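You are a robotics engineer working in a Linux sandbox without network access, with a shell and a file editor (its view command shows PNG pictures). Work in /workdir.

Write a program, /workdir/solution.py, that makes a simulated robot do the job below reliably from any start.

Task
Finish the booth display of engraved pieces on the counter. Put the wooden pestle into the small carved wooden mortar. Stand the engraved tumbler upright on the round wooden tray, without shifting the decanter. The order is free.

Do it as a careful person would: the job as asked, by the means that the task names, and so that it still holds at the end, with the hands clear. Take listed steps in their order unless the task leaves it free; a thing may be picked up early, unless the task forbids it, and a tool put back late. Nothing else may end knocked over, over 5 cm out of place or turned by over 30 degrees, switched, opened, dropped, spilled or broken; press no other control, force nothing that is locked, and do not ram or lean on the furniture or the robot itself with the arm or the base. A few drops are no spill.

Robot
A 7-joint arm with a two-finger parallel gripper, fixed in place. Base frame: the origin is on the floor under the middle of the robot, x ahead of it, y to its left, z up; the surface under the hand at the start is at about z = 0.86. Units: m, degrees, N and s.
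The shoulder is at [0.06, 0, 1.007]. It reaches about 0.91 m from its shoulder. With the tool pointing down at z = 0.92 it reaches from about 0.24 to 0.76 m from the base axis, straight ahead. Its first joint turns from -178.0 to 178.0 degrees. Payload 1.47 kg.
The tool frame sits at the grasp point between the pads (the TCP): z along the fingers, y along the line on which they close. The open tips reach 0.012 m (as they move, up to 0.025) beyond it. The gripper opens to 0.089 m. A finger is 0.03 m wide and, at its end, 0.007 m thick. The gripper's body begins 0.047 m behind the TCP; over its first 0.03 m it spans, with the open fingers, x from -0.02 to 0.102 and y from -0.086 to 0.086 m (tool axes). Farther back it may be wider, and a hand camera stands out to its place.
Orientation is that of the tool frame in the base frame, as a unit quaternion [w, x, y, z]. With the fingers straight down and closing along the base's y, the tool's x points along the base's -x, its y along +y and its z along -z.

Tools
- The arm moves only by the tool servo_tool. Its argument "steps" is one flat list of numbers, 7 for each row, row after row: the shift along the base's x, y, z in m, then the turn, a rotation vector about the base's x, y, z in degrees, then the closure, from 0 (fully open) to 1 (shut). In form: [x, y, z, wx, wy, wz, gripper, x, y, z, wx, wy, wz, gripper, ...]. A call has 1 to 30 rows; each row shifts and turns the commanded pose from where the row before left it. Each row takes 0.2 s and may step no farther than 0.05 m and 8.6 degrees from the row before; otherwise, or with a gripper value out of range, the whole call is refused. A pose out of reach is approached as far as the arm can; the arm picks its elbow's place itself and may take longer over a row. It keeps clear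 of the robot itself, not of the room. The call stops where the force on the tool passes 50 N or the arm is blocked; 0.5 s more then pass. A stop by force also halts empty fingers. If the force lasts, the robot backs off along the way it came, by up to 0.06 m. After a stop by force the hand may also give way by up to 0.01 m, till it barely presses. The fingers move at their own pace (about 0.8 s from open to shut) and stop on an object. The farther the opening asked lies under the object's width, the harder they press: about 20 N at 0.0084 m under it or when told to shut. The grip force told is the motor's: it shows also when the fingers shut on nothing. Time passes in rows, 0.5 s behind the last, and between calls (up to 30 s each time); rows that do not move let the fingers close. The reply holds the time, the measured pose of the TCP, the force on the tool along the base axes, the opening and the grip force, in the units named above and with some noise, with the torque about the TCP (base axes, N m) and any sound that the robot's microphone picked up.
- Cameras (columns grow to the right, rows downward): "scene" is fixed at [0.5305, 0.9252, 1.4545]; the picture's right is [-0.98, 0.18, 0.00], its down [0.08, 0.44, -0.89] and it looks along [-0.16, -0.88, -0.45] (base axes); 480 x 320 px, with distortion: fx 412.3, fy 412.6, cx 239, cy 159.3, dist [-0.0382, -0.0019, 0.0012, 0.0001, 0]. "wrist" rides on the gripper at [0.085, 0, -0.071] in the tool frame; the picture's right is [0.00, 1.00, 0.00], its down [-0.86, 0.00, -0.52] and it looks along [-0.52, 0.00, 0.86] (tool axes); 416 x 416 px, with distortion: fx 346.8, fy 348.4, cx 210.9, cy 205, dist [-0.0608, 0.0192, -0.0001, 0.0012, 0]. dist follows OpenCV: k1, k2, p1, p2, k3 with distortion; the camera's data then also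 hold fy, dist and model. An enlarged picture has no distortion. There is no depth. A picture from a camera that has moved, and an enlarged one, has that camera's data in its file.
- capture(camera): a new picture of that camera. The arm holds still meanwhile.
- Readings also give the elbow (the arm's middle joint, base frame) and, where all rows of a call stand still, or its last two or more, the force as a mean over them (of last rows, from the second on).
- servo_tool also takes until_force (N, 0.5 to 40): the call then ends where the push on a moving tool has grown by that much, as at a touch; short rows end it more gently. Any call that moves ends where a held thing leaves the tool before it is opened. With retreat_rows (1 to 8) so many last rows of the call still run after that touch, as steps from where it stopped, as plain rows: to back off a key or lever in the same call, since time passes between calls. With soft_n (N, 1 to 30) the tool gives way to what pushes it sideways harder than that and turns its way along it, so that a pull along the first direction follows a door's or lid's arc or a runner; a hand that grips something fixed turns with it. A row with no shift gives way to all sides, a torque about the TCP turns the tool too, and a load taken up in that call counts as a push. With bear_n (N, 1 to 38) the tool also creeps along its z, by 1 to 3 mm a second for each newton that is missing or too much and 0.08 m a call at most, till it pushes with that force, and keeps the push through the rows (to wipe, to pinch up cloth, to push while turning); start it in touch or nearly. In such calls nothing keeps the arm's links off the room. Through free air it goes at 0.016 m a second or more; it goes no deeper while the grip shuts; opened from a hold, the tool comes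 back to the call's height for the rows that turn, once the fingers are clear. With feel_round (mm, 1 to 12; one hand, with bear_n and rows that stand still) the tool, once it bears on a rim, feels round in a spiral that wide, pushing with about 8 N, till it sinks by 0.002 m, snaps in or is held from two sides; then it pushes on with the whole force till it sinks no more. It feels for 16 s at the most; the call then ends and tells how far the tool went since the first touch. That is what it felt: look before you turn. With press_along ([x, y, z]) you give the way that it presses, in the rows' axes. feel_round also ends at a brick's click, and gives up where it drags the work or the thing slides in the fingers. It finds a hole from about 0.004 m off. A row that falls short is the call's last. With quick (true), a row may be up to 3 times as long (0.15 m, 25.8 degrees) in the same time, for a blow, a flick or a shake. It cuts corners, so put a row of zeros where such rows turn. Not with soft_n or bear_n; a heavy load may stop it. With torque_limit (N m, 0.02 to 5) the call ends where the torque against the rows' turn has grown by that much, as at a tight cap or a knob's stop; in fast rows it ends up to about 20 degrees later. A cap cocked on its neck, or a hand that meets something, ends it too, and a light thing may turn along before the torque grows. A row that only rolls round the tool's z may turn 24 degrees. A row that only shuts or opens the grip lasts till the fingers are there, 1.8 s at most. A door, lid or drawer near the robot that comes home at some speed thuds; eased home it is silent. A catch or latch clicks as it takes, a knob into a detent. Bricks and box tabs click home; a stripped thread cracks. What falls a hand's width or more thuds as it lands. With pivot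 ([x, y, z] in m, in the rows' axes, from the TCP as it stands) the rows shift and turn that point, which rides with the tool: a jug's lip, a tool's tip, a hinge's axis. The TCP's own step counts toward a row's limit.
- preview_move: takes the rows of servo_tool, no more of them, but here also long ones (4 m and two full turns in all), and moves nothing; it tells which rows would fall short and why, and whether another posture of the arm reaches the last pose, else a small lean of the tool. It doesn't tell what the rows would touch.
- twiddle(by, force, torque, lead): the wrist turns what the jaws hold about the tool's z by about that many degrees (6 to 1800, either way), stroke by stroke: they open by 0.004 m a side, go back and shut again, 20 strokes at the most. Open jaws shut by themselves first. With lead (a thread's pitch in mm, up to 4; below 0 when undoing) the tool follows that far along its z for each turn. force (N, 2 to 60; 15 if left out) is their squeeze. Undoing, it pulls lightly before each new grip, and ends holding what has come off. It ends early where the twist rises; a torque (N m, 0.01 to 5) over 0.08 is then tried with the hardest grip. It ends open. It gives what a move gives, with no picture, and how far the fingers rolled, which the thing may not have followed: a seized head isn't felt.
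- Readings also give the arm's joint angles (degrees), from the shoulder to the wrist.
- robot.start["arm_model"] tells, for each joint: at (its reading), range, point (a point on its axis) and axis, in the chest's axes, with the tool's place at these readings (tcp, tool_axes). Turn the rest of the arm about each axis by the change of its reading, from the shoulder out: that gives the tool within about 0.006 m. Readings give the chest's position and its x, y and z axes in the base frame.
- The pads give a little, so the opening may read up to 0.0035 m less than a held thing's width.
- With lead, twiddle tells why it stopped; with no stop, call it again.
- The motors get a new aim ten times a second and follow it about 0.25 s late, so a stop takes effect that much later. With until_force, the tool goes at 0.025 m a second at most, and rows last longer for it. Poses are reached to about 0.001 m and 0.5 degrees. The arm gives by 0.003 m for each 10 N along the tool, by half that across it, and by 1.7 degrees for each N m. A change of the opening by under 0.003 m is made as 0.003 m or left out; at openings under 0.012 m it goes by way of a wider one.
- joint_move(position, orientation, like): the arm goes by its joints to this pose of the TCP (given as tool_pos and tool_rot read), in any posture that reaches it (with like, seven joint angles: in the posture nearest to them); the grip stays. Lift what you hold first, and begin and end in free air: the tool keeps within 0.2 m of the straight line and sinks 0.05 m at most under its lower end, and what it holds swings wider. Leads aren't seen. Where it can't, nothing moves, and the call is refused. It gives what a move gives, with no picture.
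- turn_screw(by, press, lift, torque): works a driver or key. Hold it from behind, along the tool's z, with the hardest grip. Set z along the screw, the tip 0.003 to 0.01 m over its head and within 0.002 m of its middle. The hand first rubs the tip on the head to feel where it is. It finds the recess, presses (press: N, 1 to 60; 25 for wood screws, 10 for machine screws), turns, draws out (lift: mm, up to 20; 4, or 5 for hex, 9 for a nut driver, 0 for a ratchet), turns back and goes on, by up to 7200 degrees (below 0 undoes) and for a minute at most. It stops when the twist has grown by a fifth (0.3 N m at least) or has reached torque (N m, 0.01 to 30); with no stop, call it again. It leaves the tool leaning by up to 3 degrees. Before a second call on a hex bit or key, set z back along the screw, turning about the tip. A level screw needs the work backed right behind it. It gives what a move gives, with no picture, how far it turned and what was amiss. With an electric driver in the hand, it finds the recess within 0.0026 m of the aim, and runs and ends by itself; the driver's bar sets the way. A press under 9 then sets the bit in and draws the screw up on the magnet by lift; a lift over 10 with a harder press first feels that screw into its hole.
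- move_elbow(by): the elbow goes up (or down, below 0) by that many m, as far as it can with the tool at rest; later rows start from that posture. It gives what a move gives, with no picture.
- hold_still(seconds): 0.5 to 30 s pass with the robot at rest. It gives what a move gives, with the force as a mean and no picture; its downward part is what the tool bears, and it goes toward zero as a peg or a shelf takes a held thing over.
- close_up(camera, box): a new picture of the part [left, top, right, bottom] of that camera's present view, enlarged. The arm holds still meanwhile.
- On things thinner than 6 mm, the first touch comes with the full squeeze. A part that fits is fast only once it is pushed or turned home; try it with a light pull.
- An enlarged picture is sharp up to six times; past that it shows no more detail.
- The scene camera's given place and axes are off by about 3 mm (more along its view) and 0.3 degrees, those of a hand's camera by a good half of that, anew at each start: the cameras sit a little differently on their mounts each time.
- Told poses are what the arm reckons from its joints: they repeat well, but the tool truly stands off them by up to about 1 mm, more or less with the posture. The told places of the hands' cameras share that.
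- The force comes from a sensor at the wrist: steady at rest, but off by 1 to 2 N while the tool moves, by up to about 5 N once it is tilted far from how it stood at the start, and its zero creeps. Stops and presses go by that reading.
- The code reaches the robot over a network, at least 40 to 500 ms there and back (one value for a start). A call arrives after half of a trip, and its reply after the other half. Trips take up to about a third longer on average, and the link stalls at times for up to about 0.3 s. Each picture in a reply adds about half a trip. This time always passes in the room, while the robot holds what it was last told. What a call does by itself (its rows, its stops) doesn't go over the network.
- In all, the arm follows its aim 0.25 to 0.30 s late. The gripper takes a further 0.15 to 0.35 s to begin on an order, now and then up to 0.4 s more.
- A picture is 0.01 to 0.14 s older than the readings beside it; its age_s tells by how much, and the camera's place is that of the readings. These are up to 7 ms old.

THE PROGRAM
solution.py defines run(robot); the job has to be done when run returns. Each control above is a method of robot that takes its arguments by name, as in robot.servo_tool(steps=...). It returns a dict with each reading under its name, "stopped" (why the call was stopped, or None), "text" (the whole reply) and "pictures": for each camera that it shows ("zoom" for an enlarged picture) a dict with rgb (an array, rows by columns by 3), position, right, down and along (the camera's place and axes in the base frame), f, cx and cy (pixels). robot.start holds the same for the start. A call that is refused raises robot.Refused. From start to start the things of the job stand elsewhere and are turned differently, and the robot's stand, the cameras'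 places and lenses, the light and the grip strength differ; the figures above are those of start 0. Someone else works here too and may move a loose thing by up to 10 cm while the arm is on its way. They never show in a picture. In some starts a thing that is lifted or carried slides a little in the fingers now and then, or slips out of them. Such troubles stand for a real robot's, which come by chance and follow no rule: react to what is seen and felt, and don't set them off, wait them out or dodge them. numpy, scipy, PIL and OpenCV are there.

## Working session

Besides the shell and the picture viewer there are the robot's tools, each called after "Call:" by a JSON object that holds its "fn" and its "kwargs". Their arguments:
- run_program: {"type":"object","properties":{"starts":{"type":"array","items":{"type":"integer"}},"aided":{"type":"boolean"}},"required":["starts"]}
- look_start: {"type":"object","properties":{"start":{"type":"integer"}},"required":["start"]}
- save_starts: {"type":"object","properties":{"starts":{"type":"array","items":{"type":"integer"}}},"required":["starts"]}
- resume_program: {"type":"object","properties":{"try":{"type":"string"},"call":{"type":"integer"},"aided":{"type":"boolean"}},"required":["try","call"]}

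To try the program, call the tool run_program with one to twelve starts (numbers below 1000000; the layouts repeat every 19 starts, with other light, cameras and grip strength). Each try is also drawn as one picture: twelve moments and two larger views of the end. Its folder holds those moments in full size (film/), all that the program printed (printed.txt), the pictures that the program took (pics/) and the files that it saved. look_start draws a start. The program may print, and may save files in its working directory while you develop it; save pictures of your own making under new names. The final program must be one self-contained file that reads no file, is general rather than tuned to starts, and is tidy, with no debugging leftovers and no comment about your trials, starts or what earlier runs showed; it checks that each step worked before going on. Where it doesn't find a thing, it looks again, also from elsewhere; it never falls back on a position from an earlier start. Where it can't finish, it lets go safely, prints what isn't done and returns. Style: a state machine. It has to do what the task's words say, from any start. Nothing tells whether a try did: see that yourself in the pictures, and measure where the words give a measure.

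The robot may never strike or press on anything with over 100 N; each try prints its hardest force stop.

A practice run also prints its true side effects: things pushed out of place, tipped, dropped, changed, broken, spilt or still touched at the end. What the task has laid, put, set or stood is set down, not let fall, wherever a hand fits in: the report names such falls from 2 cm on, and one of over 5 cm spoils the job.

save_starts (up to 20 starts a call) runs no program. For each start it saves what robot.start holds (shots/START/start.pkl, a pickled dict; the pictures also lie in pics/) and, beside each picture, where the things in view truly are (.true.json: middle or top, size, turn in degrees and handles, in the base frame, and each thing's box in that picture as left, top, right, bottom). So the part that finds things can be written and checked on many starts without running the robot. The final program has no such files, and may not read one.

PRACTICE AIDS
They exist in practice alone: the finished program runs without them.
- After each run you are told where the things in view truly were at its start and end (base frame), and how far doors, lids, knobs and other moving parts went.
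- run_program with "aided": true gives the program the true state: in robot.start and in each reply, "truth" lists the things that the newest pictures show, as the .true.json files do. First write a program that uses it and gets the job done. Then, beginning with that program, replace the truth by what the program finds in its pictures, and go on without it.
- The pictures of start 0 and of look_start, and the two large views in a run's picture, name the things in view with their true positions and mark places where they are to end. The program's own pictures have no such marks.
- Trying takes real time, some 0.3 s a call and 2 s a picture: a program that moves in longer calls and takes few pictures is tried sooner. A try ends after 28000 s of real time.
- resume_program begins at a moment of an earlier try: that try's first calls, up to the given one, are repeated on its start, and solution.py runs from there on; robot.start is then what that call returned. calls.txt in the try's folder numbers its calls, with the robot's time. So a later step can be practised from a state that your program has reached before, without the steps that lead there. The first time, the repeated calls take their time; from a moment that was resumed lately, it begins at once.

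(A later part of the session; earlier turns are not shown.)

```bash
cd /workdir && cat src/4_job.py
```

```text
# ---------------------------------------------------------------- the state machines

class Errand:
    """A state machine. A state is a method that does one step, checks it and returns the next state."""

    MOST_VISITS = 10
    FINDERS = {"tumbler": find_tumbler, "tray": find_tray, "pestle": find_pestle, "mortar": find_mortar}
    # Rows of places to look from: distance from the shoulder, height, tilt and azimuths.
    LOOKOUTS = ((0.36, 1.26, 28, (-20, 15, 50, 85)), (0.52, 1.26, 50, (70, 35, 0)),
                (0.33, 1.22, 22, (-55, -25, 5, 35, 65, 95, 120)), (0.48, 1.22, 45, (100, 75, 50, 25, 0, -25, -50)))

    def __init__(self, arm, places):
        self.arm, self.places = arm, places
        self.trouble = None

    def run(self, state):
        """Go through the states from this one on; `trouble` then tells what kept it from its end."""
        visits, self.trouble = Counter(), None
        try:
            while state is not None:
                visits[state.__name__] += 1
                if visits[state.__name__] > self.MOST_VISITS:
                    raise Stuck(f"the step '{state.__name__}' keeps failing")
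                state = state()
        except (Stuck, self.arm.robot.Refused) as trouble:
            self.trouble = str(trouble)
            self.let_go()

    def let_go(self):
        raise NotImplementedError

    def search(self, *wanted):
        """Look over the counter until the wanted things are found, noting the others on the way."""
        lookouts = [outward_pose(distance, angle, z, tilt)
                    for distance, z, tilt, angles in self.LOOKOUTS for angle in angles]
        for number, lookout in enumerate(lookouts):
            if all(self.places.get(name) is not None for name in wanted):
                return
            if number == 0:
                self.arm.unwind(lookout)
            else:
                self.arm.travel(lookout)
            view = self.arm.look()
            for name, find in self.FINDERS.items():
                if self.places.get(name) is None:
                    self.places[name] = find(view)
        for name in wanted:
            if self.places[name] is None:
                raise Stuck(f"the {name} wasn't found")


class TumblerErrand(Errand):
    """Take the tumbler from above, carry it low and stand it on the free part of the tray."""

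    TASK = "standing the tumbler on the tray"
    TILT, GRIP_DEPTH, HOVER, STRIDE = 35.0, 0.024, 0.036, 0.05
    MOST_SLIDE = 0.010

    def __init__(self, arm, places):
        super().__init__(arm, places)
        self.spot = self.first_hold = None

    def pose_at(self, position):
        """The hand's pose for the tumbler; near the robot it comes from the side, to leave the wrist room."""
        aside = np.interp(gap(position, SHOULDER), (0.18, 0.25, 0.41, 0.55), (115, 80, 50, 0))
        return Pose(position, azimuth(position) + aside, self.TILT)

    def lip_over(self, point):
        """Where the lip is when the tumbler stands at a place."""
        on_tray = gap(point, self.places["tray"]) < TRAY_RADIUS
        return at_height(point, (TRAY_FLOOR_Z if on_tray else COUNTER_Z) + TUMBLER_HEIGHT)

    def locate(self):
        """Look for the standing tumbler round its last place; tells whether it was seen."""
        view, guess = self.arm.look(), self.lip_over(self.places["tumbler"])
        for find in (lambda: fit_lip(view, guess), lambda: find_tumbler(view, guess, 0.15)):
            lip = find()
            if lip is not None and abs(lip[2] - self.lip_over(lip)[2]) < 0.02:
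                self.places["tumbler"] = lip
                return True
        return False

    def is_placed(self):
        return gap(self.places["tumbler"], self.places["tray"]) < TRAY_FLOOR_RADIUS - TUMBLER_RADIUS - 0.01

    def holds(self):
        return self.arm.closure == 1 and abs(self.arm.opening - 2 * TUMBLER_RADIUS) < 0.008

    def lip_in_hand(self):
        """The middle of the lip between the fingers, in tool axes; None if it doesn't show."""
        lip = fit_held_lip(self.arm.look(past_fingers=False), self.arm.position + self.GRIP_DEPTH * UP)
        return None if lip is None else (lip - self.arm.position) @ self.arm.axes

    def carrying_height(self, start, end):
        """How high the tumbler's foot has to be between two places."""
        things = [(self.places["tray"], TRAY_RADIUS, TRAY_RIM_Z)]
        if self.places.get("pestle") is not None:
            things.append((self.places["pestle"].centre, PESTLE_HALF, COUNTER_Z + 2 * PESTLE_RADIUS))
        if self.places.get("mortar") is not None:
            things.append((self.places["mortar"], MORTAR_RADIUS, MORTAR_RIM_Z))
        return max([COUNTER_Z + 0.018] + [top + 0.011 for centre, radius, top in things
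                                          if gap_to_segment(centre, start, end) < radius + TUMBLER_RADIUS + 0.015])

    def begin(self):
        self.search("tray", "tumbler")
        return self.choose_spot

    def choose_spot(self):
        for distance, z, tilt in ((0.2, 1.2, 55), (0.24, 1.24, 52)):
            self.arm.travel(pose_before(self.places["tray"], distance, z, tilt))
            view = self.arm.look()
            tray = find_tray(view)
            if tray is not None:
                self.places["tray"], self.spot = tray, find_free_spot(view, tray)
                if self.spot is not None or self.is_placed():
                    return self.approach
        self.places["tray"] = None
        return self.begin

    def approach(self):
        for z in (COUNTER_Z + 0.26, COUNTER_Z + 0.34):
            pose = self.pose_at(at_height(self.places["tumbler"], z))
            if gap(pose.position, SHOULDER) > 0.55:
                pose = pose_before(pose.position, 0.1, z, 50)
            self.arm.travel(pose)
            if self.locate():
                return None if self.is_placed() else self.hover
        self.places["tumbler"] = None
        return self.begin

    def hover(self):
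        """Follow the tumbler, just over its lip, until it is seen twice at the same place."""
        for _ in range(8):
            lip = self.lip_over(self.places["tumbler"])
            if not self.arm.move(self.pose_at(lip + self.HOVER * UP), step=0.03) or not self.locate():
                break
            if gap(self.places["tumbler"], lip) < 0.0025:
                return self.grip
        return self.approach

    def grip(self):
        lip = self.lip_over(self.places["tumbler"])
        self.arm.move(self.pose_at(lip - self.GRIP_DEPTH * UP), step=0.005, touch=3)
        if self.arm.position[2] < lip[2] - self.GRIP_DEPTH + 0.006:
            seen = self.lip_in_hand()
            if seen is not None and np.hypot(*(self.arm.axes @ seen)[:2]) < 0.008:
                self.arm.grip(1)
                self.first_hold = self.lip_in_hand()
                if self.holds() and self.first_hold is not None:
                    return self.carry
        return self.release

    def carry(self):
        """Carry it in short strides, and see after each how it sits between the fingers."""
        hang = self.arm.position[2] - self.lip_over(self.arm.position)[2] + TUMBLER_HEIGHT
        slide, stalls = np.zeros(3), 0
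        while stalls < 3:
            foot = self.arm.position + (slide[2] - hang) * UP
            left, way = gap(foot, self.spot), level(bearing(self.spot - foot))
            if left < 0.004:
                break
            z = self.carrying_height(foot, foot + min(left, 2 * self.STRIDE) * way)
            stride = 0.0 if foot[2] < self.carrying_height(foot, foot) - 0.005 else min(left, self.STRIDE)
            start = self.arm.position
            self.arm.move(self.pose_at(start + stride * way + (z - foot[2]) * UP),
                          step=0.005, turn=3.0, touch=3 if stride else None)
            stalls = stalls + 1 if np.linalg.norm(self.arm.position - start) < 0.004 else 0
            hold = self.lip_in_hand()
            if hold is None or not self.holds():
                break
            slide = self.arm.axes @ (hold - self.first_hold)
            self.places["tumbler"] = self.arm.position
            from_tray = gap(self.arm.position, self.places["tray"])
            over_rim = TRAY_FLOOR_RADIUS - TUMBLER_RADIUS < from_tray < TRAY_RADIUS + TUMBLER_RADIUS
            if np.linalg.norm(slide) > self.MOST_SLIDE and not over_rim:
                break
        return self.set_down

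    def set_down(self):
        """Lower it until the surface takes its weight."""
        self.places["tumbler"] = self.arm.position
        if self.holds():
            lowest = COUNTER_Z + TUMBLER_HEIGHT - self.GRIP_DEPTH - 0.008
            self.arm.shift((lowest - self.arm.position[2]) * UP, step=0.002, touch=3)
        return self.release

    def release(self):
        if self.holds():
            self.arm.grip(0)
        self.arm.rise(self.lip_over(self.arm.position)[2] + self.HOVER + 0.012)
        if self.arm.closure:
            self.arm.grip(0)
        return self.inspect

    def inspect(self):
        if not self.locate():
            return self.approach
        return None if self.is_placed() else self.hover

    def review(self):
        """Look once more, from afar, whether the tumbler stands on the tray."""
        return self.begin

    def let_go(self):
        if self.holds():
            self.set_down()
        if self.arm.closure:
            self.release()
        self.arm.rise(self.arm.CLEAR_Z)


class PestleErrand(Errand):
    """Take the pestle by its handle, turn it head down and lower it into the mortar."""

    TASK = "putting the pestle into the mortar"
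    HANDLE, GRIP_Z, NARROW = 0.044, COUNTER_Z + 0.030, 0.35
    OVER_RIM, LEAN = 0.016, 10.0

    def __init__(self, arm, places):
        super().__init__(arm, places)
        self.grasp = self.held = None

    def grasp_of(self, pestle, yaw, tilt):
        """The pose that takes a lying pestle by its handle, turned as near to a yaw as can be."""
        position = at_height(pestle.centre - self.HANDLE * pestle.head, self.GRIP_Z)
        return Pose(position, yaw + wrap(bearing(-pestle.head) - yaw), tilt)

    def over_grasp(self, height):
        return self.grasp._replace(position=self.grasp.position + height * UP)

    def holds(self):
        return self.arm.closure == 1 and abs(self.arm.opening - 0.022) < 0.006

    def tip(self, axes):
        """The way from the TCP to the held pestle's head."""
        return axes @ (self.held.centre + PESTLE_HALF * self.held.head)

    def slant(self):
        """The angle by which the held pestle's head points along the fingers."""
        return float(np.degrees(np.arctan2(self.held.head[2], -self.held.head[0])))

    def see_hold(self):
        """Measure how the pestle sits in the hand, until two measures agree; tells whether they did."""
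        for _ in range(3):
            seen = fit_held_pestle(self.arm.look(), self.arm.position, self.arm.axes, self.held)
            if seen is not None:
                tip, self.held = self.tip(self.arm.axes), seen
                if np.linalg.norm(self.tip(self.arm.axes) - tip) < 0.006:
                    return True
        return False

    def locate_mortar(self, view):
        mouth = fit_mortar(view, self.places["mortar"])
        if mouth is None:
            mouth = find_mortar(view)
        if mouth is not None:
            self.places["mortar"] = mouth
        return mouth is not None

    def begin(self):
        self.search("mortar")
        return self.inspect

    def inspect(self):
        """Look into the mortar, which ends the errand if the pestle is there."""
        for distance, z, tilt in ((0.17, 1.15, 55), (0.2, 1.22, 50)):
            self.arm.travel(pose_before(self.places["mortar"], distance, z, tilt))
            view = self.arm.look()
            if self.locate_mortar(view):
                return None if mortar_is_filled(view, self.places["mortar"]) else self.approach
        self.places["mortar"] = None
        return self.begin

    def approach(self):
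        self.search("pestle")
        last = self.places["pestle"].centre
        self.arm.unwind(outward_pose(0.38, azimuth(last), 1.2, 20))
        for z in (1.15, 1.24):
            far_out = max(gap(last, SHOULDER) - 0.5, 0.0)
            self.arm.travel(pose_before(last, 0.8 * far_out, z, 20 + 100 * far_out))
            self.places["pestle"] = find_pestle(self.arm.look())
            if self.places["pestle"] is not None:
                return self.choose_grasp
        return self.approach

    def choose_grasp(self):
        """The fingers slant toward the head, so that the hand needn't lie level to turn the pestle upright."""
        pestle = self.places["pestle"]
        for tilt in (-25, -18, -10):
            for side in (0, 30, -30):
                self.grasp = self.grasp_of(pestle, azimuth(pestle.centre) + side, tilt)
                overview = self.grasp._replace(position=self.grasp.position + 0.14 * UP - 0.03 * pestle.head)
                if self.arm.can_reach(overview, self.grasp):
                    self.arm.closure = self.NARROW
                    self.arm.move(overview)
                    return self.hover
        raise Stuck("the pestle lies out of reach")

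    def hover(self):
        """Come down over the handle, and follow it until it is seen twice at the same place."""
        for count in range(8):
            view, last = self.arm.look(), self.grasp
            pestle = refit_pestle(view, self.places["pestle"]) or find_pestle(view)
            if pestle is None or pestle.head @ self.places["pestle"].head < 0.5:
                break
            self.places["pestle"], self.grasp = pestle, self.grasp_of(pestle, last.yaw, last.tilt)
            if count > 0 and gap(self.grasp.position, last.position) < 0.003 and abs(self.grasp.yaw - last.yaw) < 3:
                return self.grip
            if not self.arm.move(self.over_grasp(0.05), step=0.01, touch=5):
                break
        return self.approach

    def grip(self):
        if self.arm.move(self.grasp, step=0.005, touch=4):
            self.arm.grip(1)
            if self.holds():
                pestle = self.places["pestle"]
                self.held = Pestle((pestle.centre - self.arm.position) @ self.arm.axes, pestle.head @ self.arm.axes)
                return self.carry
            self.arm.grip(self.NARROW)
        return self.approach

    def carry(self):
        """Lift it a little, and turn the hand outward on the way toward the mortar."""
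        before_mortar = outward_pose(min(0.45, gap(self.places["mortar"], SHOULDER) - 0.15),
                                     azimuth(self.places["mortar"]), self.GRIP_Z + 0.06, -5)
        for goal in (self.over_grasp(0.03), before_mortar):
            self.arm.move(goal, step=0.02, turn=6.0)
            if not self.holds():
                return self.recover
        return self.face_mortar

    def face_mortar(self):
        """From just before the mortar, see where its mouth is and where the pestle's head is."""
        for _ in range(6):
            last = self.places["mortar"]
            self.arm.move(pose_before(last, 0.13, MORTAR_RIM_Z + 0.121, 42), step=0.025, turn=5.0)
            if not self.holds():
                return self.recover
            if not self.see_hold() or not self.locate_mortar(self.arm.look()):
                break
            if gap(self.places["mortar"], last) < 0.004:
                return self.insert if self.slant() > 5 else self.lay_back
        return self.lay_back

    def insert(self):
        """Bring the head over the mouth, the handle leaning away from what stands behind, and lower it."""
        mouth = self.places["mortar"]
        yaw, tilt = azimuth(mouth), 90 + self.LEAN - self.slant()
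        outward = level(yaw)
        over = mouth + self.OVER_RIM * UP - 0.005 * outward - self.tip(attitude(yaw, tilt))
        depth = MORTAR_RIM_Z + self.OVER_RIM - MORTAR_FLOOR_Z + 0.018
        if (self.arm.move(Pose(over - 0.06 * outward, yaw, tilt), step=0.025, turn=5.0) and self.holds()
                and self.arm.move(Pose(over, yaw, tilt), step=0.005, touch=4) and self.holds()):
            touched = not self.arm.shift(0.007 * outward - depth * UP, step=0.0045, touch=2.5)
            head_z = (self.arm.position + self.tip(self.arm.axes))[2]
            if touched and self.holds() and head_z < MORTAR_FLOOR_Z + 0.023:
                return self.release
        self.arm.rise(over[2])
        self.arm.shift(-0.06 * outward, step=0.02)
        return self.face_mortar if self.holds() else self.recover

    def release(self):
        self.arm.grip(0.5)
        self.arm.shift(0.03 * UP - 0.08 * level(self.arm.yaw), step=0.015)
        self.arm.closure = 0
        return self.inspect

    def lay_back(self):
        """Lay the pestle down where it was taken."""
        self.arm.move(self.over_grasp(0.08), step=0.025, turn=5.0)
        self.arm.shift(-0.085 * UP, step=0.004, touch=2.5)
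        self.arm.grip(self.NARROW)
        self.arm.rise(self.arm.CLEAR_Z)
        return self.inspect

    def recover(self):
        """The pestle has left the hand; it is looked for below."""
        self.places["pestle"] = Pestle(at_height(self.arm.position, COUNTER_Z), level(self.arm.yaw))
        self.arm.rise(self.arm.CLEAR_Z)
        self.arm.grip(0)
        return self.inspect

    def let_go(self):
        if self.holds():
            self.lay_back()
        self.arm.rise(self.arm.CLEAR_Z)
        self.arm.grip(0)


def run(robot):
    arm, places = Arm(robot), {}
    errands = [TumblerErrand(arm, places), PestleErrand(arm, places)]
    # The second round looks whether both things are still in place, and mends what isn't.
    for _ in range(2):
        for errand in errands:
            errand.run(errand.begin)
    arm.travel(outward_pose(0.42, azimuth(arm.position), 1.2, 40))
    for errand in errands:
        print(f"Not done: {errand.TASK} ({errand.trouble})." if errand.trouble else f"Done: {errand.TASK}.")
```

```bash
cd /workdir && cat src/2_vision.py
```

```text
# ---------------------------------------------------------------- pictures

class View:
    """One picture with its camera model; `blind` holds the corners of bodies that block it."""

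    def __init__(self, picture, blind=()):
        self.rgb = cv2.GaussianBlur(np.asarray(picture["rgb"], np.float32), (0, 0), 0.6)
        self.eye = np.asarray(picture["position"], float)
        self.axes = np.array([picture["right"], picture["down"], picture["along"]], float)
        self.focal = np.array([picture["f"], picture.get("fy", picture["f"])], float)
        self.middle = np.array([picture["cx"], picture["cy"]], float)
        self.dist = np.asarray(picture.get("dist", np.zeros(5)), float)
        self.clear = np.ones(self.rgb.shape[:2], np.uint8)
        for corners in blind:
            hull = cv2.convexHull(np.round(self.project(corners)).astype(np.int32))
            cv2.fillConvexPoly(self.clear, hull, 0)
        red, green, blue = np.moveaxis(self.rgb, -1, 0)
        # Brightness and yellowness are told relative to the counter's own.
        counter = (green - blue > 0.33 * red) & (green > 0.68 * red) & (red > 0.6 * np.percentile(red, 95))
        if counter.mean() < 0.02:
            counter = red >= np.percentile(red, 95)
        self.bright = (red + green + 10) / np.median((red + green + 10)[counter])
        self.shade = np.log(self.bright)
        self.yellow = (green - blue) / max(float(np.median((green - blue)[counter])), 30.0)
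        self.wood = ((self.yellow < 0.5) & (self.bright < 0.85) & (green > 0.55 * red)
                     & (green < 0.9 * red) & (blue < 0.94 * green)).astype(np.float32)

    def project(self, points):
        local = (points - self.eye) @ self.axes.T
        depth = np.maximum(local[..., 2], 1e-3)
        x, y = (np.clip(local[..., i] / depth, -1.5, 1.5) for i in (0, 1))
        k1, k2, p1, p2, k3 = self.dist
        r2 = x * x + y * y
        gain = 1 + r2 * (k1 + r2 * (k2 + r2 * k3))
        u = x * gain + 2 * p1 * x * y + p2 * (r2 + 2 * x * x)
        v = y * gain + 2 * p2 * x * y + p1 * (r2 + 2 * y * y)
        return np.stack([u, v], -1) * self.focal + self.middle

    def sample(self, image, points):
        """An image's values at a 2-D array of points in space, and which of these are in sight."""
        pixels = self.project(points).astype(np.float32)
        values = cv2.remap(image, pixels, None, cv2.INTER_LINEAR, borderMode=cv2.BORDER_REPLICATE)
        return values, cv2.remap(self.clear, pixels, None, cv2.INTER_NEAREST) > 0

    def aim(self, z):
        """Where the middle of the picture lies at a height."""
        return self.eye + self.axes[2] * (z - self.eye[2]) / min(self.axes[2, 2], -0.3)


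class TopView:
    """A picture redrawn as a square map of a level plane; rows run along x, columns along y."""

    def __init__(self, view, middle, half, cell):
        steps = np.arange(-half, half + cell / 2, cell)
        x, y = np.meshgrid(steps, steps, indexing="ij")
        self.view, self.cell = view, cell
        self.points = middle + np.stack([x, y, np.zeros_like(x)], -1)
        self.seen = self.draw(view.shade, with_sight=True)[1].astype(np.float32)

    def draw(self, image, with_sight=False):
        drawn = self.view.sample(image, self.points)
        return drawn if with_sight else drawn[0]

    def ring(self, image, radius, count=32):
        """For each cell, the map's values on a circle round it."""
        shifts = level(np.arange(count) * 360.0 / count) * radius / self.cell
        return np.stack([cv2.warpAffine(image, np.array([[1, 0, -dy], [0, 1, -dx]]), image.shape[::-1])
                         for dx, dy, _ in shifts])

    def ring_score(self, contrast, radius, share):
        """For each cell, the contrast that this share of the circle round it shows at least."""
        contrast = np.where(self.ring(self.seen, radius, len(contrast)) > 0.99, contrast, 0)
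        rank = int((1 - share) * len(contrast))
        return np.partition(contrast, rank, axis=0)[rank]

    def disc_mean(self, image, radius):
        size = 2 * int(radius / self.cell) + 1
        disc = cv2.getStructuringElement(cv2.MORPH_ELLIPSE, (size, size)).astype(np.float32)
        return cv2.filter2D(image * self.seen, -1, disc / disc.sum(), borderType=cv2.BORDER_CONSTANT)

    def best(self, score):
        cell = np.unravel_index(np.argmax(score), score.shape)
        return self.points[cell], float(score[cell])


def fit_circle(view, image, guess, radius, slack, stencil, least):
    """Fit a level circle near a guess to where the image answers a stencil of (radial offset, weight).

    Its support is the share of the part in sight that answers by `least` or more.
    """
    rays, step = level(np.arange(0, 360, 4.0)), slack / 24
    radii = radius + np.arange(-48, 49) * step
    answer, seen = 0, True
    for offset, weight in stencil:
        values, sight = view.sample(image, guess + rays[:, None] * (radii + offset)[:, None])
        answer, seen = answer + weight * values, seen & sight
    answer = np.where(seen, answer, 0)
    shifts = np.arange(-24, 25, 2)
    trials = np.stack(np.meshgrid(shifts, shifts, np.arange(-12, 13, 2)), -1).reshape(-1, 3)
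    terms, rows = rays + UP, np.arange(len(rays))
    columns = np.clip(np.round(48 + trials @ terms.T).astype(int), 0, 96)
    fit = trials[np.argmax(np.sqrt(np.maximum(answer, 0))[rows, columns].sum(1))].astype(float)
    for _ in range(2):
        window = np.clip(np.round(48 + terms @ fit).astype(int)[:, None] + np.arange(-3, 4), 0, 96)
        peaks = window[rows, np.argmax(answer[rows[:, None], window], 1)]
        good = answer[rows, peaks] > least
        if good.sum() < 20:
            return Circle(guess, radius, 0.0)
        fit = np.linalg.lstsq(terms[good], peaks[good] - 48.0, rcond=None)[0]
    centre = guess + at_height(fit, 0) * step
    found = guess + rays[good] * radii[peaks[good], None]
    return Circle(centre, float(np.linalg.norm(found - centre, axis=1).mean()),
                  good.sum() / max(seen[rows, peaks].sum(), 40))


def fit_lip(view, guess, slack=0.008):
    """The middle of the tumbler's lip, a thin dark circle near a guess; its size gives the height."""
    stencil = ((-0.0022, 0.5), (0.0, -1.0), (0.0022, 0.5))
    lip = fit_circle(view, view.shade, guess, TUMBLER_LIP, slack, stencil, 0.06)
    if lip.support < 0.65:
        return None
    return view.eye + (lip.centre - view.eye) * TUMBLER_LIP / lip.radius


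def fit_held_lip(view, guess):
    """The middle of the lip between the fingers, where a guess has it or up to 0.04 m lower."""
    fits = [fit_circle(view, view.yellow, guess - sunk * UP, TUMBLER_MOUTH, 0.006, ((-0.001, 1.0), (0.001, -1.0)), 0.15)
            for sunk in (0.0, 0.01, 0.02, 0.03, 0.04)]
    lip = max(fits, key=lambda fit: fit.support)
    if DBG is not None: DBG.append([round(f.support,2) for f in fits])
    if lip.support < 0.7:
        return None
    return view.eye + (lip.centre - view.eye) * TUMBLER_MOUTH / lip.radius


def find_tumbler(view, near=SHOULDER, within=PICKING_REACH):
    """The middle of the lip of a clear tumbler that stands within some distance of a place."""
    z = COUNTER_Z + TUMBLER_HEIGHT
    top = TopView(view, view.aim(z), min(0.33, 0.9 * (view.eye[2] - z)), 0.0015)
    shade = top.draw(view.shade)
    lines = cv2.dilate(cv2.morphologyEx(shade, cv2.MORPH_BLACKHAT, np.ones((5, 5), np.uint8)),
                       np.ones((2, 2), np.uint8))
    plain = np.median(top.ring(lines, TUMBLER_LIP + 0.009, 16), 0)
    score = top.ring_score(top.ring(lines, TUMBLER_LIP), TUMBLER_LIP, 0.7) - plain
    see_through = top.disc_mean(top.draw(view.bright), 0.026) > 0.55
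    close = np.linalg.norm((top.points - near)[..., :2], axis=-1) < within
    guess, score = top.best(score * see_through * close)
    if DBG is not None: DBG.append(round(score,2))
    return fit_lip(view, guess) if score > 0.1 else None


def fit_mortar(view, guess):
    """The middle of the mortar's mouth near a guess: a dark disc in a lighter rim."""
    mouth = fit_circle(view, view.shade, guess, MORTAR_MOUTH, 0.008, ((-0.0025, -1.0), (0.0025, 1.0)), 0.1)
    if DBG is not None: DBG.append((round(mouth.support,2),round(mouth.radius*1000,1)))
    return mouth.centre if mouth.support > 0.65 and abs(mouth.radius - MORTAR_MOUTH) < 0.003 else None


def find_mortar(view):
    top = TopView(view, view.aim(MORTAR_RIM_Z), min(0.33, view.eye[2] - MORTAR_RIM_Z), 0.002)
    shade = top.draw(view.shade)
    rim = MORTAR_MOUTH + 0.0035
    score = top.ring_score(top.ring(shade, rim) - top.ring(shade, MORTAR_MOUTH - 0.004), rim, 0.7)
    wooden = top.ring(top.draw(view.wood), rim, 16).mean(0) > 0.5
    hollow = top.disc_mean(top.draw(view.bright), 0.027) < 0.45
    guess, score = top.best(score * wooden * hollow)
    if DBG is not None: DBG.append(round(score,2))
    return fit_mortar(view, guess) if score > 0.36 else None


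def mortar_is_filled(view, mouth):
    """Whether light wood shows in the mortar's dark mouth."""
    rays = level(np.arange(0, 360, 5.0))[:, None]
    rim = np.median(view.sample(view.bright, mouth + rays * (MORTAR_MOUTH + 0.0035))[0])
    radii = (MORTAR_MOUTH - 0.004) * np.sqrt(np.linspace(0.02, 1, 20))
    inside = view.sample(view.bright, mouth + rays * radii[:, None])[0]
    if DBG is not None: DBG.append(round(float(np.quantile(inside, 0.9) / rim),2))
    return np.quantile(inside, 0.9) > 0.62 * rim


def find_tray(view):
    """The middle of the tray's floor: a wide wooden disc with the counter round it."""
    z = (COUNTER_Z + TRAY_RIM_Z) / 2
    top = TopView(view, view.aim(z), 0.48, 0.004)
    yellow = top.draw(view.yellow)
    contrast = top.ring(yellow, TRAY_RADIUS + 0.012) - top.ring(yellow, TRAY_RADIUS - 0.008)
    wooden = top.disc_mean(top.draw(view.wood), TRAY_RADIUS) > 0.55
    guess, score = top.best(top.ring_score(contrast, TRAY_RADIUS + 0.012, 0.5) * wooden)
    if DBG is not None: DBG.append(round(score,2))
    if score < 0.2:
        return None
    edge = fit_circle(view, view.yellow, guess, TRAY_RADIUS, 0.02, ((-0.004, -1.0), (0.004, 1.0)), 0.12)
    if DBG is not None: DBG.append((round(edge.support,2),round(edge.radius*1000,1)))
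    if edge.support < 0.5 or abs(edge.radius - TRAY_RADIUS) > 0.008:
        return None
    return at_height(edge.centre, TRAY_FLOOR_Z)


def find_free_spot(view, tray):
    """The place on the tray, near its middle, with room for the tumbler and the hand behind it.

    Bare wood has edges only along its grain; edges across the grain belong to what stands on it.
    """
    top = TopView(view, tray, TRAY_FLOOR_RADIUS, 0.0015)
    from_middle = np.linalg.norm(top.points - tray, axis=-1)
    floor = from_middle < TRAY_FLOOR_RADIUS - 0.006
    slopes = np.stack(np.gradient(cv2.GaussianBlur(top.draw(view.shade), (0, 0), 1.0)), -1)
    ways = level(np.arange(0, 180, 2.0))[:, :2]
    grain = ways[np.argmin(np.abs(slopes[floor] @ ways.T).mean(0))]
    across = cv2.GaussianBlur(np.abs(slopes @ grain), (0, 0), 2.0)
    limit = max(0.025, 3.5 * np.median(across[floor]))
    taken = top.points[floor & ((across > limit) | (top.seen == 0))][::3]
    if DBG is not None: DBG.append((round(limit,3),len(taken))); IMG.append(np.dstack([across/limit*128*floor,(across>limit)*255*floor,top.draw(view.bright)*255]))
    if len(taken) < 20:
        return None
    outward, best, spot = level(azimuth(tray)), 0.0, None
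    for point in top.points[::3, ::3][from_middle[::3, ::3] < 0.07]:
        room = gap_to_segment(taken, point, point - 0.2 * outward).min() - TUMBLER_RADIUS
        merit = min(room, 0.055) - 0.3 * gap(point, tray)
        if room > 0.03 and merit > best:
            best, spot = merit, point
    return spot


def pestle_outline(eye, centres, heads):
    """Points on the outline of pestles seen from `eye`, with outward normals.

    For each pestle: 11 points round the handle's end, 11 round the head, then both flanks.
    """
    centres, heads = centres[:, None], heads[:, None]
    side = normed(np.cross(heads, centres - eye))
    turn = np.radians(np.linspace(10, 170, 11))[:, None]
    points, normals = [], []
    for place, flat, rounding in PESTLE_ENDS:
        end = centres + place * heads
        onward = np.sign(place) * normed(np.cross(end - eye, side))
        normal = np.cos(turn) * side + np.sin(turn) * onward
        radial = normed(normal - (normal * heads).sum(-1, keepdims=True) * heads)
        points.append(end + flat * radial + rounding * normal)
        normals.append(normal)
    for normal in (side, -side):
        points.append(centres + PESTLE_SHAFT[:, :1] * heads + PESTLE_SHAFT[:, 1:] * normal)
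        normals.append(np.repeat(normal, len(PESTLE_SHAFT), 1))
    return np.concatenate(points, 1), np.concatenate(normals, 1)


def across_outline(view, image, centres, heads, pixels):
    """An image's values just outside and just inside those outlines, and which are in sight."""
    points, normals = pestle_outline(view.eye, centres, heads)
    reach = normals * np.linalg.norm(points - view.eye, axis=-1, keepdims=True) * pixels / view.focal[0]
    outside, seen = view.sample(image, points + reach)
    return outside, view.sample(image, points - reach)[0], seen


def colour_contrast(a, b):
    return np.linalg.norm(np.log((a + 8) / (b + 8)), axis=-1)


def offsets(*spans):
    """All combinations of values from -span to span, for spans given as (span, count)."""
    axes = [np.linspace(-span, span, count) for span, count in spans]
    return np.stack(np.meshgrid(*axes), -1).reshape(-1, len(axes))


def fit_pestle(view, guess):
    """Fit the outline of a lying pestle near a guess; gives the pestle and the outline's contrast."""
    centre, yaw = at_height(guess.centre, COUNTER_Z + PESTLE_RADIUS), bearing(guess.head)
    ray = normed(centre - view.eye)
    for span, turn, pixels in ((0.008, 8.0, 3.0), (0.003, 3.0, 2.0), (0.001, 1.0, 1.2)):
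        trials = offsets((span, 9), (span, 9), (turn, 9), (min(span, 0.003), 3))
        centres, yaws = centre + trials[:, :3] * (1, 1, 0) + trials[:, 3:] * ray, yaw + trials[:, 2]
        outside, inside, seen = across_outline(view, view.yellow, centres, level(yaws), pixels)
        scores = (np.abs(outside - inside) * seen).mean(1)
        best = np.argmax(scores)
        centre, yaw = centres[best], yaws[best]
    return Pestle(centre, level(yaw)), float(scores[best])


def handle_marks(view, pestle):
    """How strongly the light engraving shows where this pestle should have its handle."""
    along, aside = np.arange(-0.053, -0.028, 0.0005), np.linspace(-0.009, 0.009, 19)
    points = (pestle.centre + along[None, :, None] * pestle.head
              + aside[:, None, None] * np.cross(UP, pestle.head)
              + np.sqrt(PESTLE_RADIUS ** 2 - aside ** 2)[:, None, None] * UP)
    shade = cv2.blur(view.sample(view.shade, points)[0], (3, 3))
    return float((shade[:, 12:-12] - np.maximum(shade[:, :-24], shade[:, 24:])).max())


def is_outlined(view, pestle, pixels):
    """Whether nearly all of this pestle's outline shows in the picture, to within so many pixels."""
    outside, inside, seen = across_outline(view, view.rgb, pestle.centre[None], pestle.head[None], pixels)
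    if DBG is not None: DBG.insert(0,round(float(np.quantile(colour_contrast(outside, inside) * seen, 0.15)),2))
    return np.quantile(colour_contrast(outside, inside) * seen, 0.15) > 0.28


def find_pestle(view):
    """A pestle that lies on the counter: a wooden bar of its size, the head at the plain, round end."""
    z = COUNTER_Z + PESTLE_RADIUS
    top = TopView(view, view.aim(z), min(0.4, 1.2 * (view.eye[2] - z)), 0.003)
    wood = top.draw(view.wood) * top.seen
    steps = np.arange(-28, 29) * top.cell
    grid = np.stack([*np.meshgrid(steps, steps, indexing="ij"), np.zeros((57, 57))], -1)
    found = []
    for yaw in range(0, 180, 6):
        along, aside = np.abs(grid @ level(yaw)), np.abs(grid @ level(yaw + 90))
        body = (along < PESTLE_HALF - 0.004) & (aside < 0.008)
        flanks = (along < PESTLE_HALF) & (np.abs(aside - 0.021) < 0.005)
        ends = (np.abs(along - PESTLE_HALF - 0.014) < 0.006) & (aside < 0.008)
        kernel = body / body.sum() - flanks / flanks.sum() - 0.6 * ends / ends.sum()
        centre, score = top.best(cv2.filter2D(wood, -1, kernel, borderType=cv2.BORDER_CONSTANT))
        found.append((score, yaw, centre))
    score, yaw, centre = max(found, key=lambda entry: entry[0])
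    if DBG is not None: DBG.append(round(score,2))
    if score < 0.85:
        return None
    fits = [fit_pestle(view, Pestle(centre, level(way))) for way in (yaw, yaw + 180)]
    if DBG is not None: DBG.append([(round(c,3),round(handle_marks(view,p),2)) for p,c in fits])
    pestle = max(fits, key=lambda fit: 3 * np.log(fit[1] + 1e-3) + handle_marks(view, fit[0]))[0]
    return pestle if is_outlined(view, pestle, 1.5) else None


def refit_pestle(view, known):
    """The lying pestle, if it is still about where it was known to be."""
    pestle = fit_pestle(view, known)[0]
    return pestle if is_outlined(view, pestle, 4.0) else None


def fit_held_pestle(view, position, axes, known):
    """The pestle between the pads, in tool axes, from the outlines of its two ends; None if unclear.

    `known` is how it lay there last; it is taken to have slid or turned no more than the picture demands.
    """
    grip = known.centre - (known.centre @ known.head) * known.head
    slant, beneath = np.arctan2(known.head[2], -known.head[0]), known.head[::-1] * (1, 0, -1)

    def best_of(changes, pixels):
        """Changes are rows of: slide along the axis, slide across it, turn (degrees), shift sideways."""
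        angles = slant + np.radians(changes[:, 2])
        heads = np.stack([-np.cos(angles), np.zeros_like(angles), np.sin(angles)], -1)
        centres = (grip + changes[:, 1:2] * beneath + changes[:, 3:] * (0, 1, 0)
                   + (known.centre @ known.head + changes[:, :1]) * heads)
        outside, inside, _ = across_outline(view, view.rgb, position + centres @ axes.T, heads @ axes.T, pixels)
        contrast = np.minimum(colour_contrast(outside, inside), 0.6)
        scores = np.sqrt(contrast[:, 1:10].mean(1) * contrast[:, 11:22].mean(1))
        scores *= 1 - np.abs(changes) @ (3.0, 10.0, 0.003, 0.0)
        best = np.argmax(scores)
        return changes[best], Pestle(centres[best], heads[best]), float(scores[best])

    def refine(change):
        change = best_of(change + offsets((0.006, 9), (0.002, 5), (3.0, 9), (0.003, 7)), 3.0)[0]
        return best_of(change + offsets((0.002, 5), (0.001, 5), (1.0, 7), (0.0006, 5)), 2.0)

    near = refine(np.zeros(4))
    wide = (0.008, 0.004, 15.0, near[0][3]) + offsets((0.02, 15), (0.01, 9), (30.0, 41), (0.0, 1))
    _, pestle, score = max(near, refine(best_of(wide, 5.0)[0]), key=lambda fit: fit[2])
    if DBG is not None: DBG.append((round(near[2],2),round(score,2),(_*(1000,1000,1,1000)).round(1).tolist()))
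    return pestle if score > 0.2 else None
```

```bash
cd /workdir && cat src/dev.py src/hook_rim.py; cat st.sh tl.sh show.py; ls runs; cat kin.py | head -60
```

```text
# ---- development logging
import sys, pickle, functools
DBG = []; IMG = []
_run = run
def run(robot):
    out = open('out.txt', 'w', buffering=1); logs = []; cur = ['']; states = []
    np.set_printoptions(precision=4, suppress=True, linewidth=200, legacy='1.25')
    T = {}
    def P(*a):
        print(*a, file=out)
    note = Arm.note
    def note2(self, r):
        ok = note(self, r); self.last = r
        for t in r.get('truth', []): T[t['name']] = t
        if DBG: P('      dbg', DBG); DBG.clear()
        P('   ', r['time_s'], r['tool_pos'], '%.0f %.0f' % (self.yaw, self.tilt), 'F', r['ft_force'], 'w', r['gripper_width'], r['gripper_force'],
          np.round(r['joint angles']).astype(int), (r['stopped'] or '')[:90])
        return ok
    Arm.note = note2
    look = Arm.look
    class R:
        def __getattr__(s, n): return getattr(robot, n)
        def capture(s, **k):
            r = robot.capture(**k); s.pic = r; return r
        def preview_move(s, **k):
            r = robot.preview_move(**k); P('    preview', r['text'][:200]); return r
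    rr = R()
    def look2(self, *a, **k):
        v = look(self, *a, **k)
        if DBG: P('      dbg', DBG); DBG.clear()
        tr = {t['name']: t for t in rr.pic.get('truth', [])}; T.update(tr)
        logs.append(dict(tag=cur[0], pic=rr.pic['pictures']['wrist'], truth=tr, known=dict(T), p=self.position, R=self.axes, w=self.opening))
        P('    look', len(logs) - 1, *[(n.split()[1], t['centre'], t.get('yaw'), t.get('tilt')) for n, t in tr.items() if n in ('engraved tumbler', 'wooden pestle', 'wooden mortar')])
        return v
    Arm.look = look2
    def wrapstate(cls, n):
        f = getattr(cls, n)
        @functools.wraps(f)
        def g(self, *a):
            cur[0] = cls.__name__[0] + '.' + n; P(cur[0]); states.append(cur[0]); r = f(self, *a)
            if DBG: P('      dbg', DBG); DBG.clear()
            P('   ->', {k: (v if not isinstance(v, Pestle) else (v.centre, round(bearing(v.head)))) for k, v in self.places.items()}, getattr(self, 'held', None) or '')
            return r
        setattr(cls, n, g)
    for cls in (TumblerErrand, PestleErrand):
        for n in 'begin choose_spot approach hover grip carry set_down release inspect choose_grasp face_mortar insert lay_back recover let_go right review turn_round'.split():
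            if n in cls.__dict__: wrapstate(cls, n)
    try:
        _run(rr)
    finally:
        pickle.dump(logs, open('log.pkl', 'wb'))
        P('STATES', ' '.join(states))

_run2 = run
def run(robot):
    h = int(abs(robot.start['tool_pos'][0] * 1e4 + robot.start['joint angles'][0] * 10))
    target = LO + (HI - LO) * ((h * 0.6180339) % 1); done = []
    move = Arm.move; init = TumblerErrand.__init__; me = []
    def init2(self, *a): init(self, *a); me.append(self)
    TumblerErrand.__init__ = init2
    def move2(self, goal, **k):
        tray = me[0].places.get('tray')
        if not done and self.closure == 1 and tray is not None and gap(goal.position, tray) < target < gap(self.position, tray):
            done.append(1); a, b = gap(self.position, tray), gap(goal.position, tray); f = (a - target) / (a - b)
            move(self, Pose(self.position + f * (goal.position - self.position), self.yaw + f * (goal.yaw - self.yaw), goal.tilt), **k)
            self.closure = 0.145
            move(self, Pose(self.position + 0.012 * normed(goal.position - self.position), self.yaw, goal.tilt), step=0.003)
            r = robot.capture(camera='wrist'); t = [t for t in r['truth'] if t['name'] == 'engraved tumbler']
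            self.grip(1)
            r = robot.capture(camera='wrist'); u = [t for t in r['truth'] if t['name'] == 'engraved tumbler']
            print('slip at %.3f' % target, [(round(gap(x['centre'], tray), 3), x['centre'][2], x['tilt']) for x in t + u], self.opening)
            return False
        return move(self, goal, **k)
    Arm.move = move2
    PestleErrand.begin = lambda self: None
    _run2(robot)
#!/bin/bash
for d in runs/$1_start*; do echo -n "${d##*start}: "; grep STATES $d/out.txt | sed 's/STATES //; s/T.begin T.choose_spot T.approach P.begin P.inspect$/$/; s/T.begin T.choose_spot T.approach/Tstart/g; s/T.hover T.grip T.carry T.set_down T.release T.inspect/TRIP/g; s/P.approach P.choose_grasp P.hover/PAIM/g; s/P.grip P.carry P.face_mortar P.insert P.release P.inspect/PUT/g; s/P.begin P.inspect/Pstart/g'; done
#!/bin/bash
# tl.sh run from n
grep -v '^   ->' runs/$1/out.txt | sed -E "s/\('mortar[^)]*\)//; s/\('pestle[^)]*\)//; s/ \[[ 0-9-]+\] / /; s/stopped in row/STOP/; s/: the force.*//; s/F \[[^,]*, [^,]*,/Fz/" | grep -v "dbg \[\[" | cut -c1-130 | awk -v t=$2 -v m=$3 '$1+0>t{f=1} f{print; n++} n>m{exit}'
import sys,pickle,cv2,numpy as np
# show.py scale ncols run:idx,idx ...
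sc=float(sys.argv[1]); nc=int(sys.argv[2]); ims=[]
for a in sys.argv[3:]:
    d,ids=a.split(':'); L=pickle.load(open(f'runs/{d}/log.pkl','rb'))
    for i in ids.split(','):
        im=cv2.resize(np.ascontiguousarray(np.asarray(L[int(i)]['pic']['rgb'],np.uint8)[...,::-1]),None,fx=sc,fy=sc,interpolation=cv2.INTER_AREA if sc<1 else cv2.INTER_CUBIC)
        cv2.putText(im,d.split('start')[1]+':'+i+' '+L[int(i)]['tag'],(3,14),0,0.5,(255,255,255),2); ims.append(im)
while len(ims)%nc: ims.append(ims[0]*0)
cv2.imwrite('v/a.png',np.vstack([np.hstack(ims[i:i+nc]) for i in range(0,len(ims),nc)]))
002_start3
003_start3
004_start3
005_start3
006_start16
006_start7
007_start0
007_start1
007_start10
007_start11
007_start12
007_start13
007_start2
007_start4
007_start5
007_start6
007_start8
007_start9
008_start0
008_start3
008_start8
009_start19
009_start20
009_start21
009_start22
009_start23
009_start24
009_start25
009_start26
009_start27
009_start28
009_start29
009_start30
010_start19
010_start25
010_start27
010_start29
010_start8
011_start31
011_start32
011_start33
011_start34
011_start35
011_start36
011_start37
011_start38
import numpy as np
from scipy.spatial.transform import Rotation as Rot
def frame(yaw,tilt):
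    c,s=np.cos(np.radians(yaw)),np.sin(np.radians(yaw)); ct,st=np.cos(np.radians(tilt)),np.sin(np.radians(tilt))
    x=np.array([ct*c,ct*s,st]); z=np.array([st*c,st*s,-ct])
    return np.column_stack([x,np.cross(z,x),z])
class Kin:
    def __init__(s,start):
        m=start['arm_model']; o=np.array(start['chest position'])
        s.q0=np.radians(m['at']); s.lim=np.radians(m['range']); s.pt=np.array(m['point'])+o
        s.ax=np.array(m['axis']); s.ax/=np.linalg.norm(s.ax,axis=1)[:,None]
        s.tcp=np.array(m['tcp'])+o; s.R=Rot.from_matrix(np.array(m['tool_axes']).T).as_matrix()
    def fk(s,q):
        R=np.eye(3); t=np.zeros(3); P=[];A=[]
        Rs=Rot.from_rotvec(s.ax*(q-s.q0)[:,None]).as_matrix()
        for i in range(7):
            P.append(R@s.pt[i]+t); A.append(R@s.ax[i])
            t=t+R@(s.pt[i]-Rs[i]@s.pt[i]); R=R@Rs[i]
        return R@s.tcp+t,R@s.R,np.array(P),np.array(A)
    def ik(s,p,R,q,rest=None):
        q=q.copy(); rest=q.copy() if rest is None else rest
        for it in range(150):
            t,M,P,A=s.fk(q)
            e=np.r_[p-t,0.3*Rot.from_matrix(R@M.T).as_rotvec()]
            J=np.vstack([np.cross(A,t-P).T,0.3*A.T])
            Ji=J.T@np.linalg.inv(J@J.T+1e-4*np.eye(6))
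            w=np.array([0,0,1,0,.3,0,0])
            dq=Ji@e+(np.eye(7)-Ji@J)@(w*(rest-q))*(0.3 if it<100 else 0)
            dq*=min(1,0.25/max(abs(dq).max(),1e-9))
            q=np.clip(q+dq,s.lim[:,0]+.05,s.lim[:,1]-.05)
            if abs(dq).max()<1e-3: break
        return q,np.linalg.norm(e)
    def solve(s,p,R):
        az=np.arctan2(p[1],p[0]-0.06)
        yaw=np.arctan2(R[0,1],-R[1,1])
        j7=-((yaw-az+np.pi)%(2*np.pi)-np.pi)
        q=np.array([az,-0.2,0,1.2,0,1.2,0]); best=None
        for sg in (1,):
            q[6]=sg*j7
            r=s.ik(p,R,q,q*0)
            if best is None or r[1]<best[1]: best=r
        return best
if __name__=='__main__':
    import pickle
    np.set_printoptions(precision=3,suppress=True,linewidth=160)
    K=Kin(pickle.load(open('shots/0/start.pkl','rb')))
    for s in (3,5,17):
        d=pickle.load(open(f'shots/{s}/start.pkl','rb')); print(K.fk(np.radians(d['joint angles']))[0],d['tool_pos'])
    def show(tag,p,y,t):
        q,e=K.solve(np.array(p),frame(y,t)); P=K.fk(q)[2]
        print(tag,p,y,t,np.degrees(q).round(0),round(e,4),'elbow',P[3],'wrist',P[5])
    for r in (0.3,0.37,0.47):
        for y in (0,45,70,90):
            for t in (30,40): show('tumb',[r,0,0.935],y,t)
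    for r in (0.69,0.81):
        for t in (30,40): show('tray',[r,0,0.95],0,t)
    for r in (0.6,0.68,0.87,0.95):
        for t in (65,75,90): show('mortar',[r,0,1.0],0,t)
    show('pestle',[0.25,0.22,0.875],180,-15)
    show('pestle',[0.25,0.32,0.875],180,-15)
```

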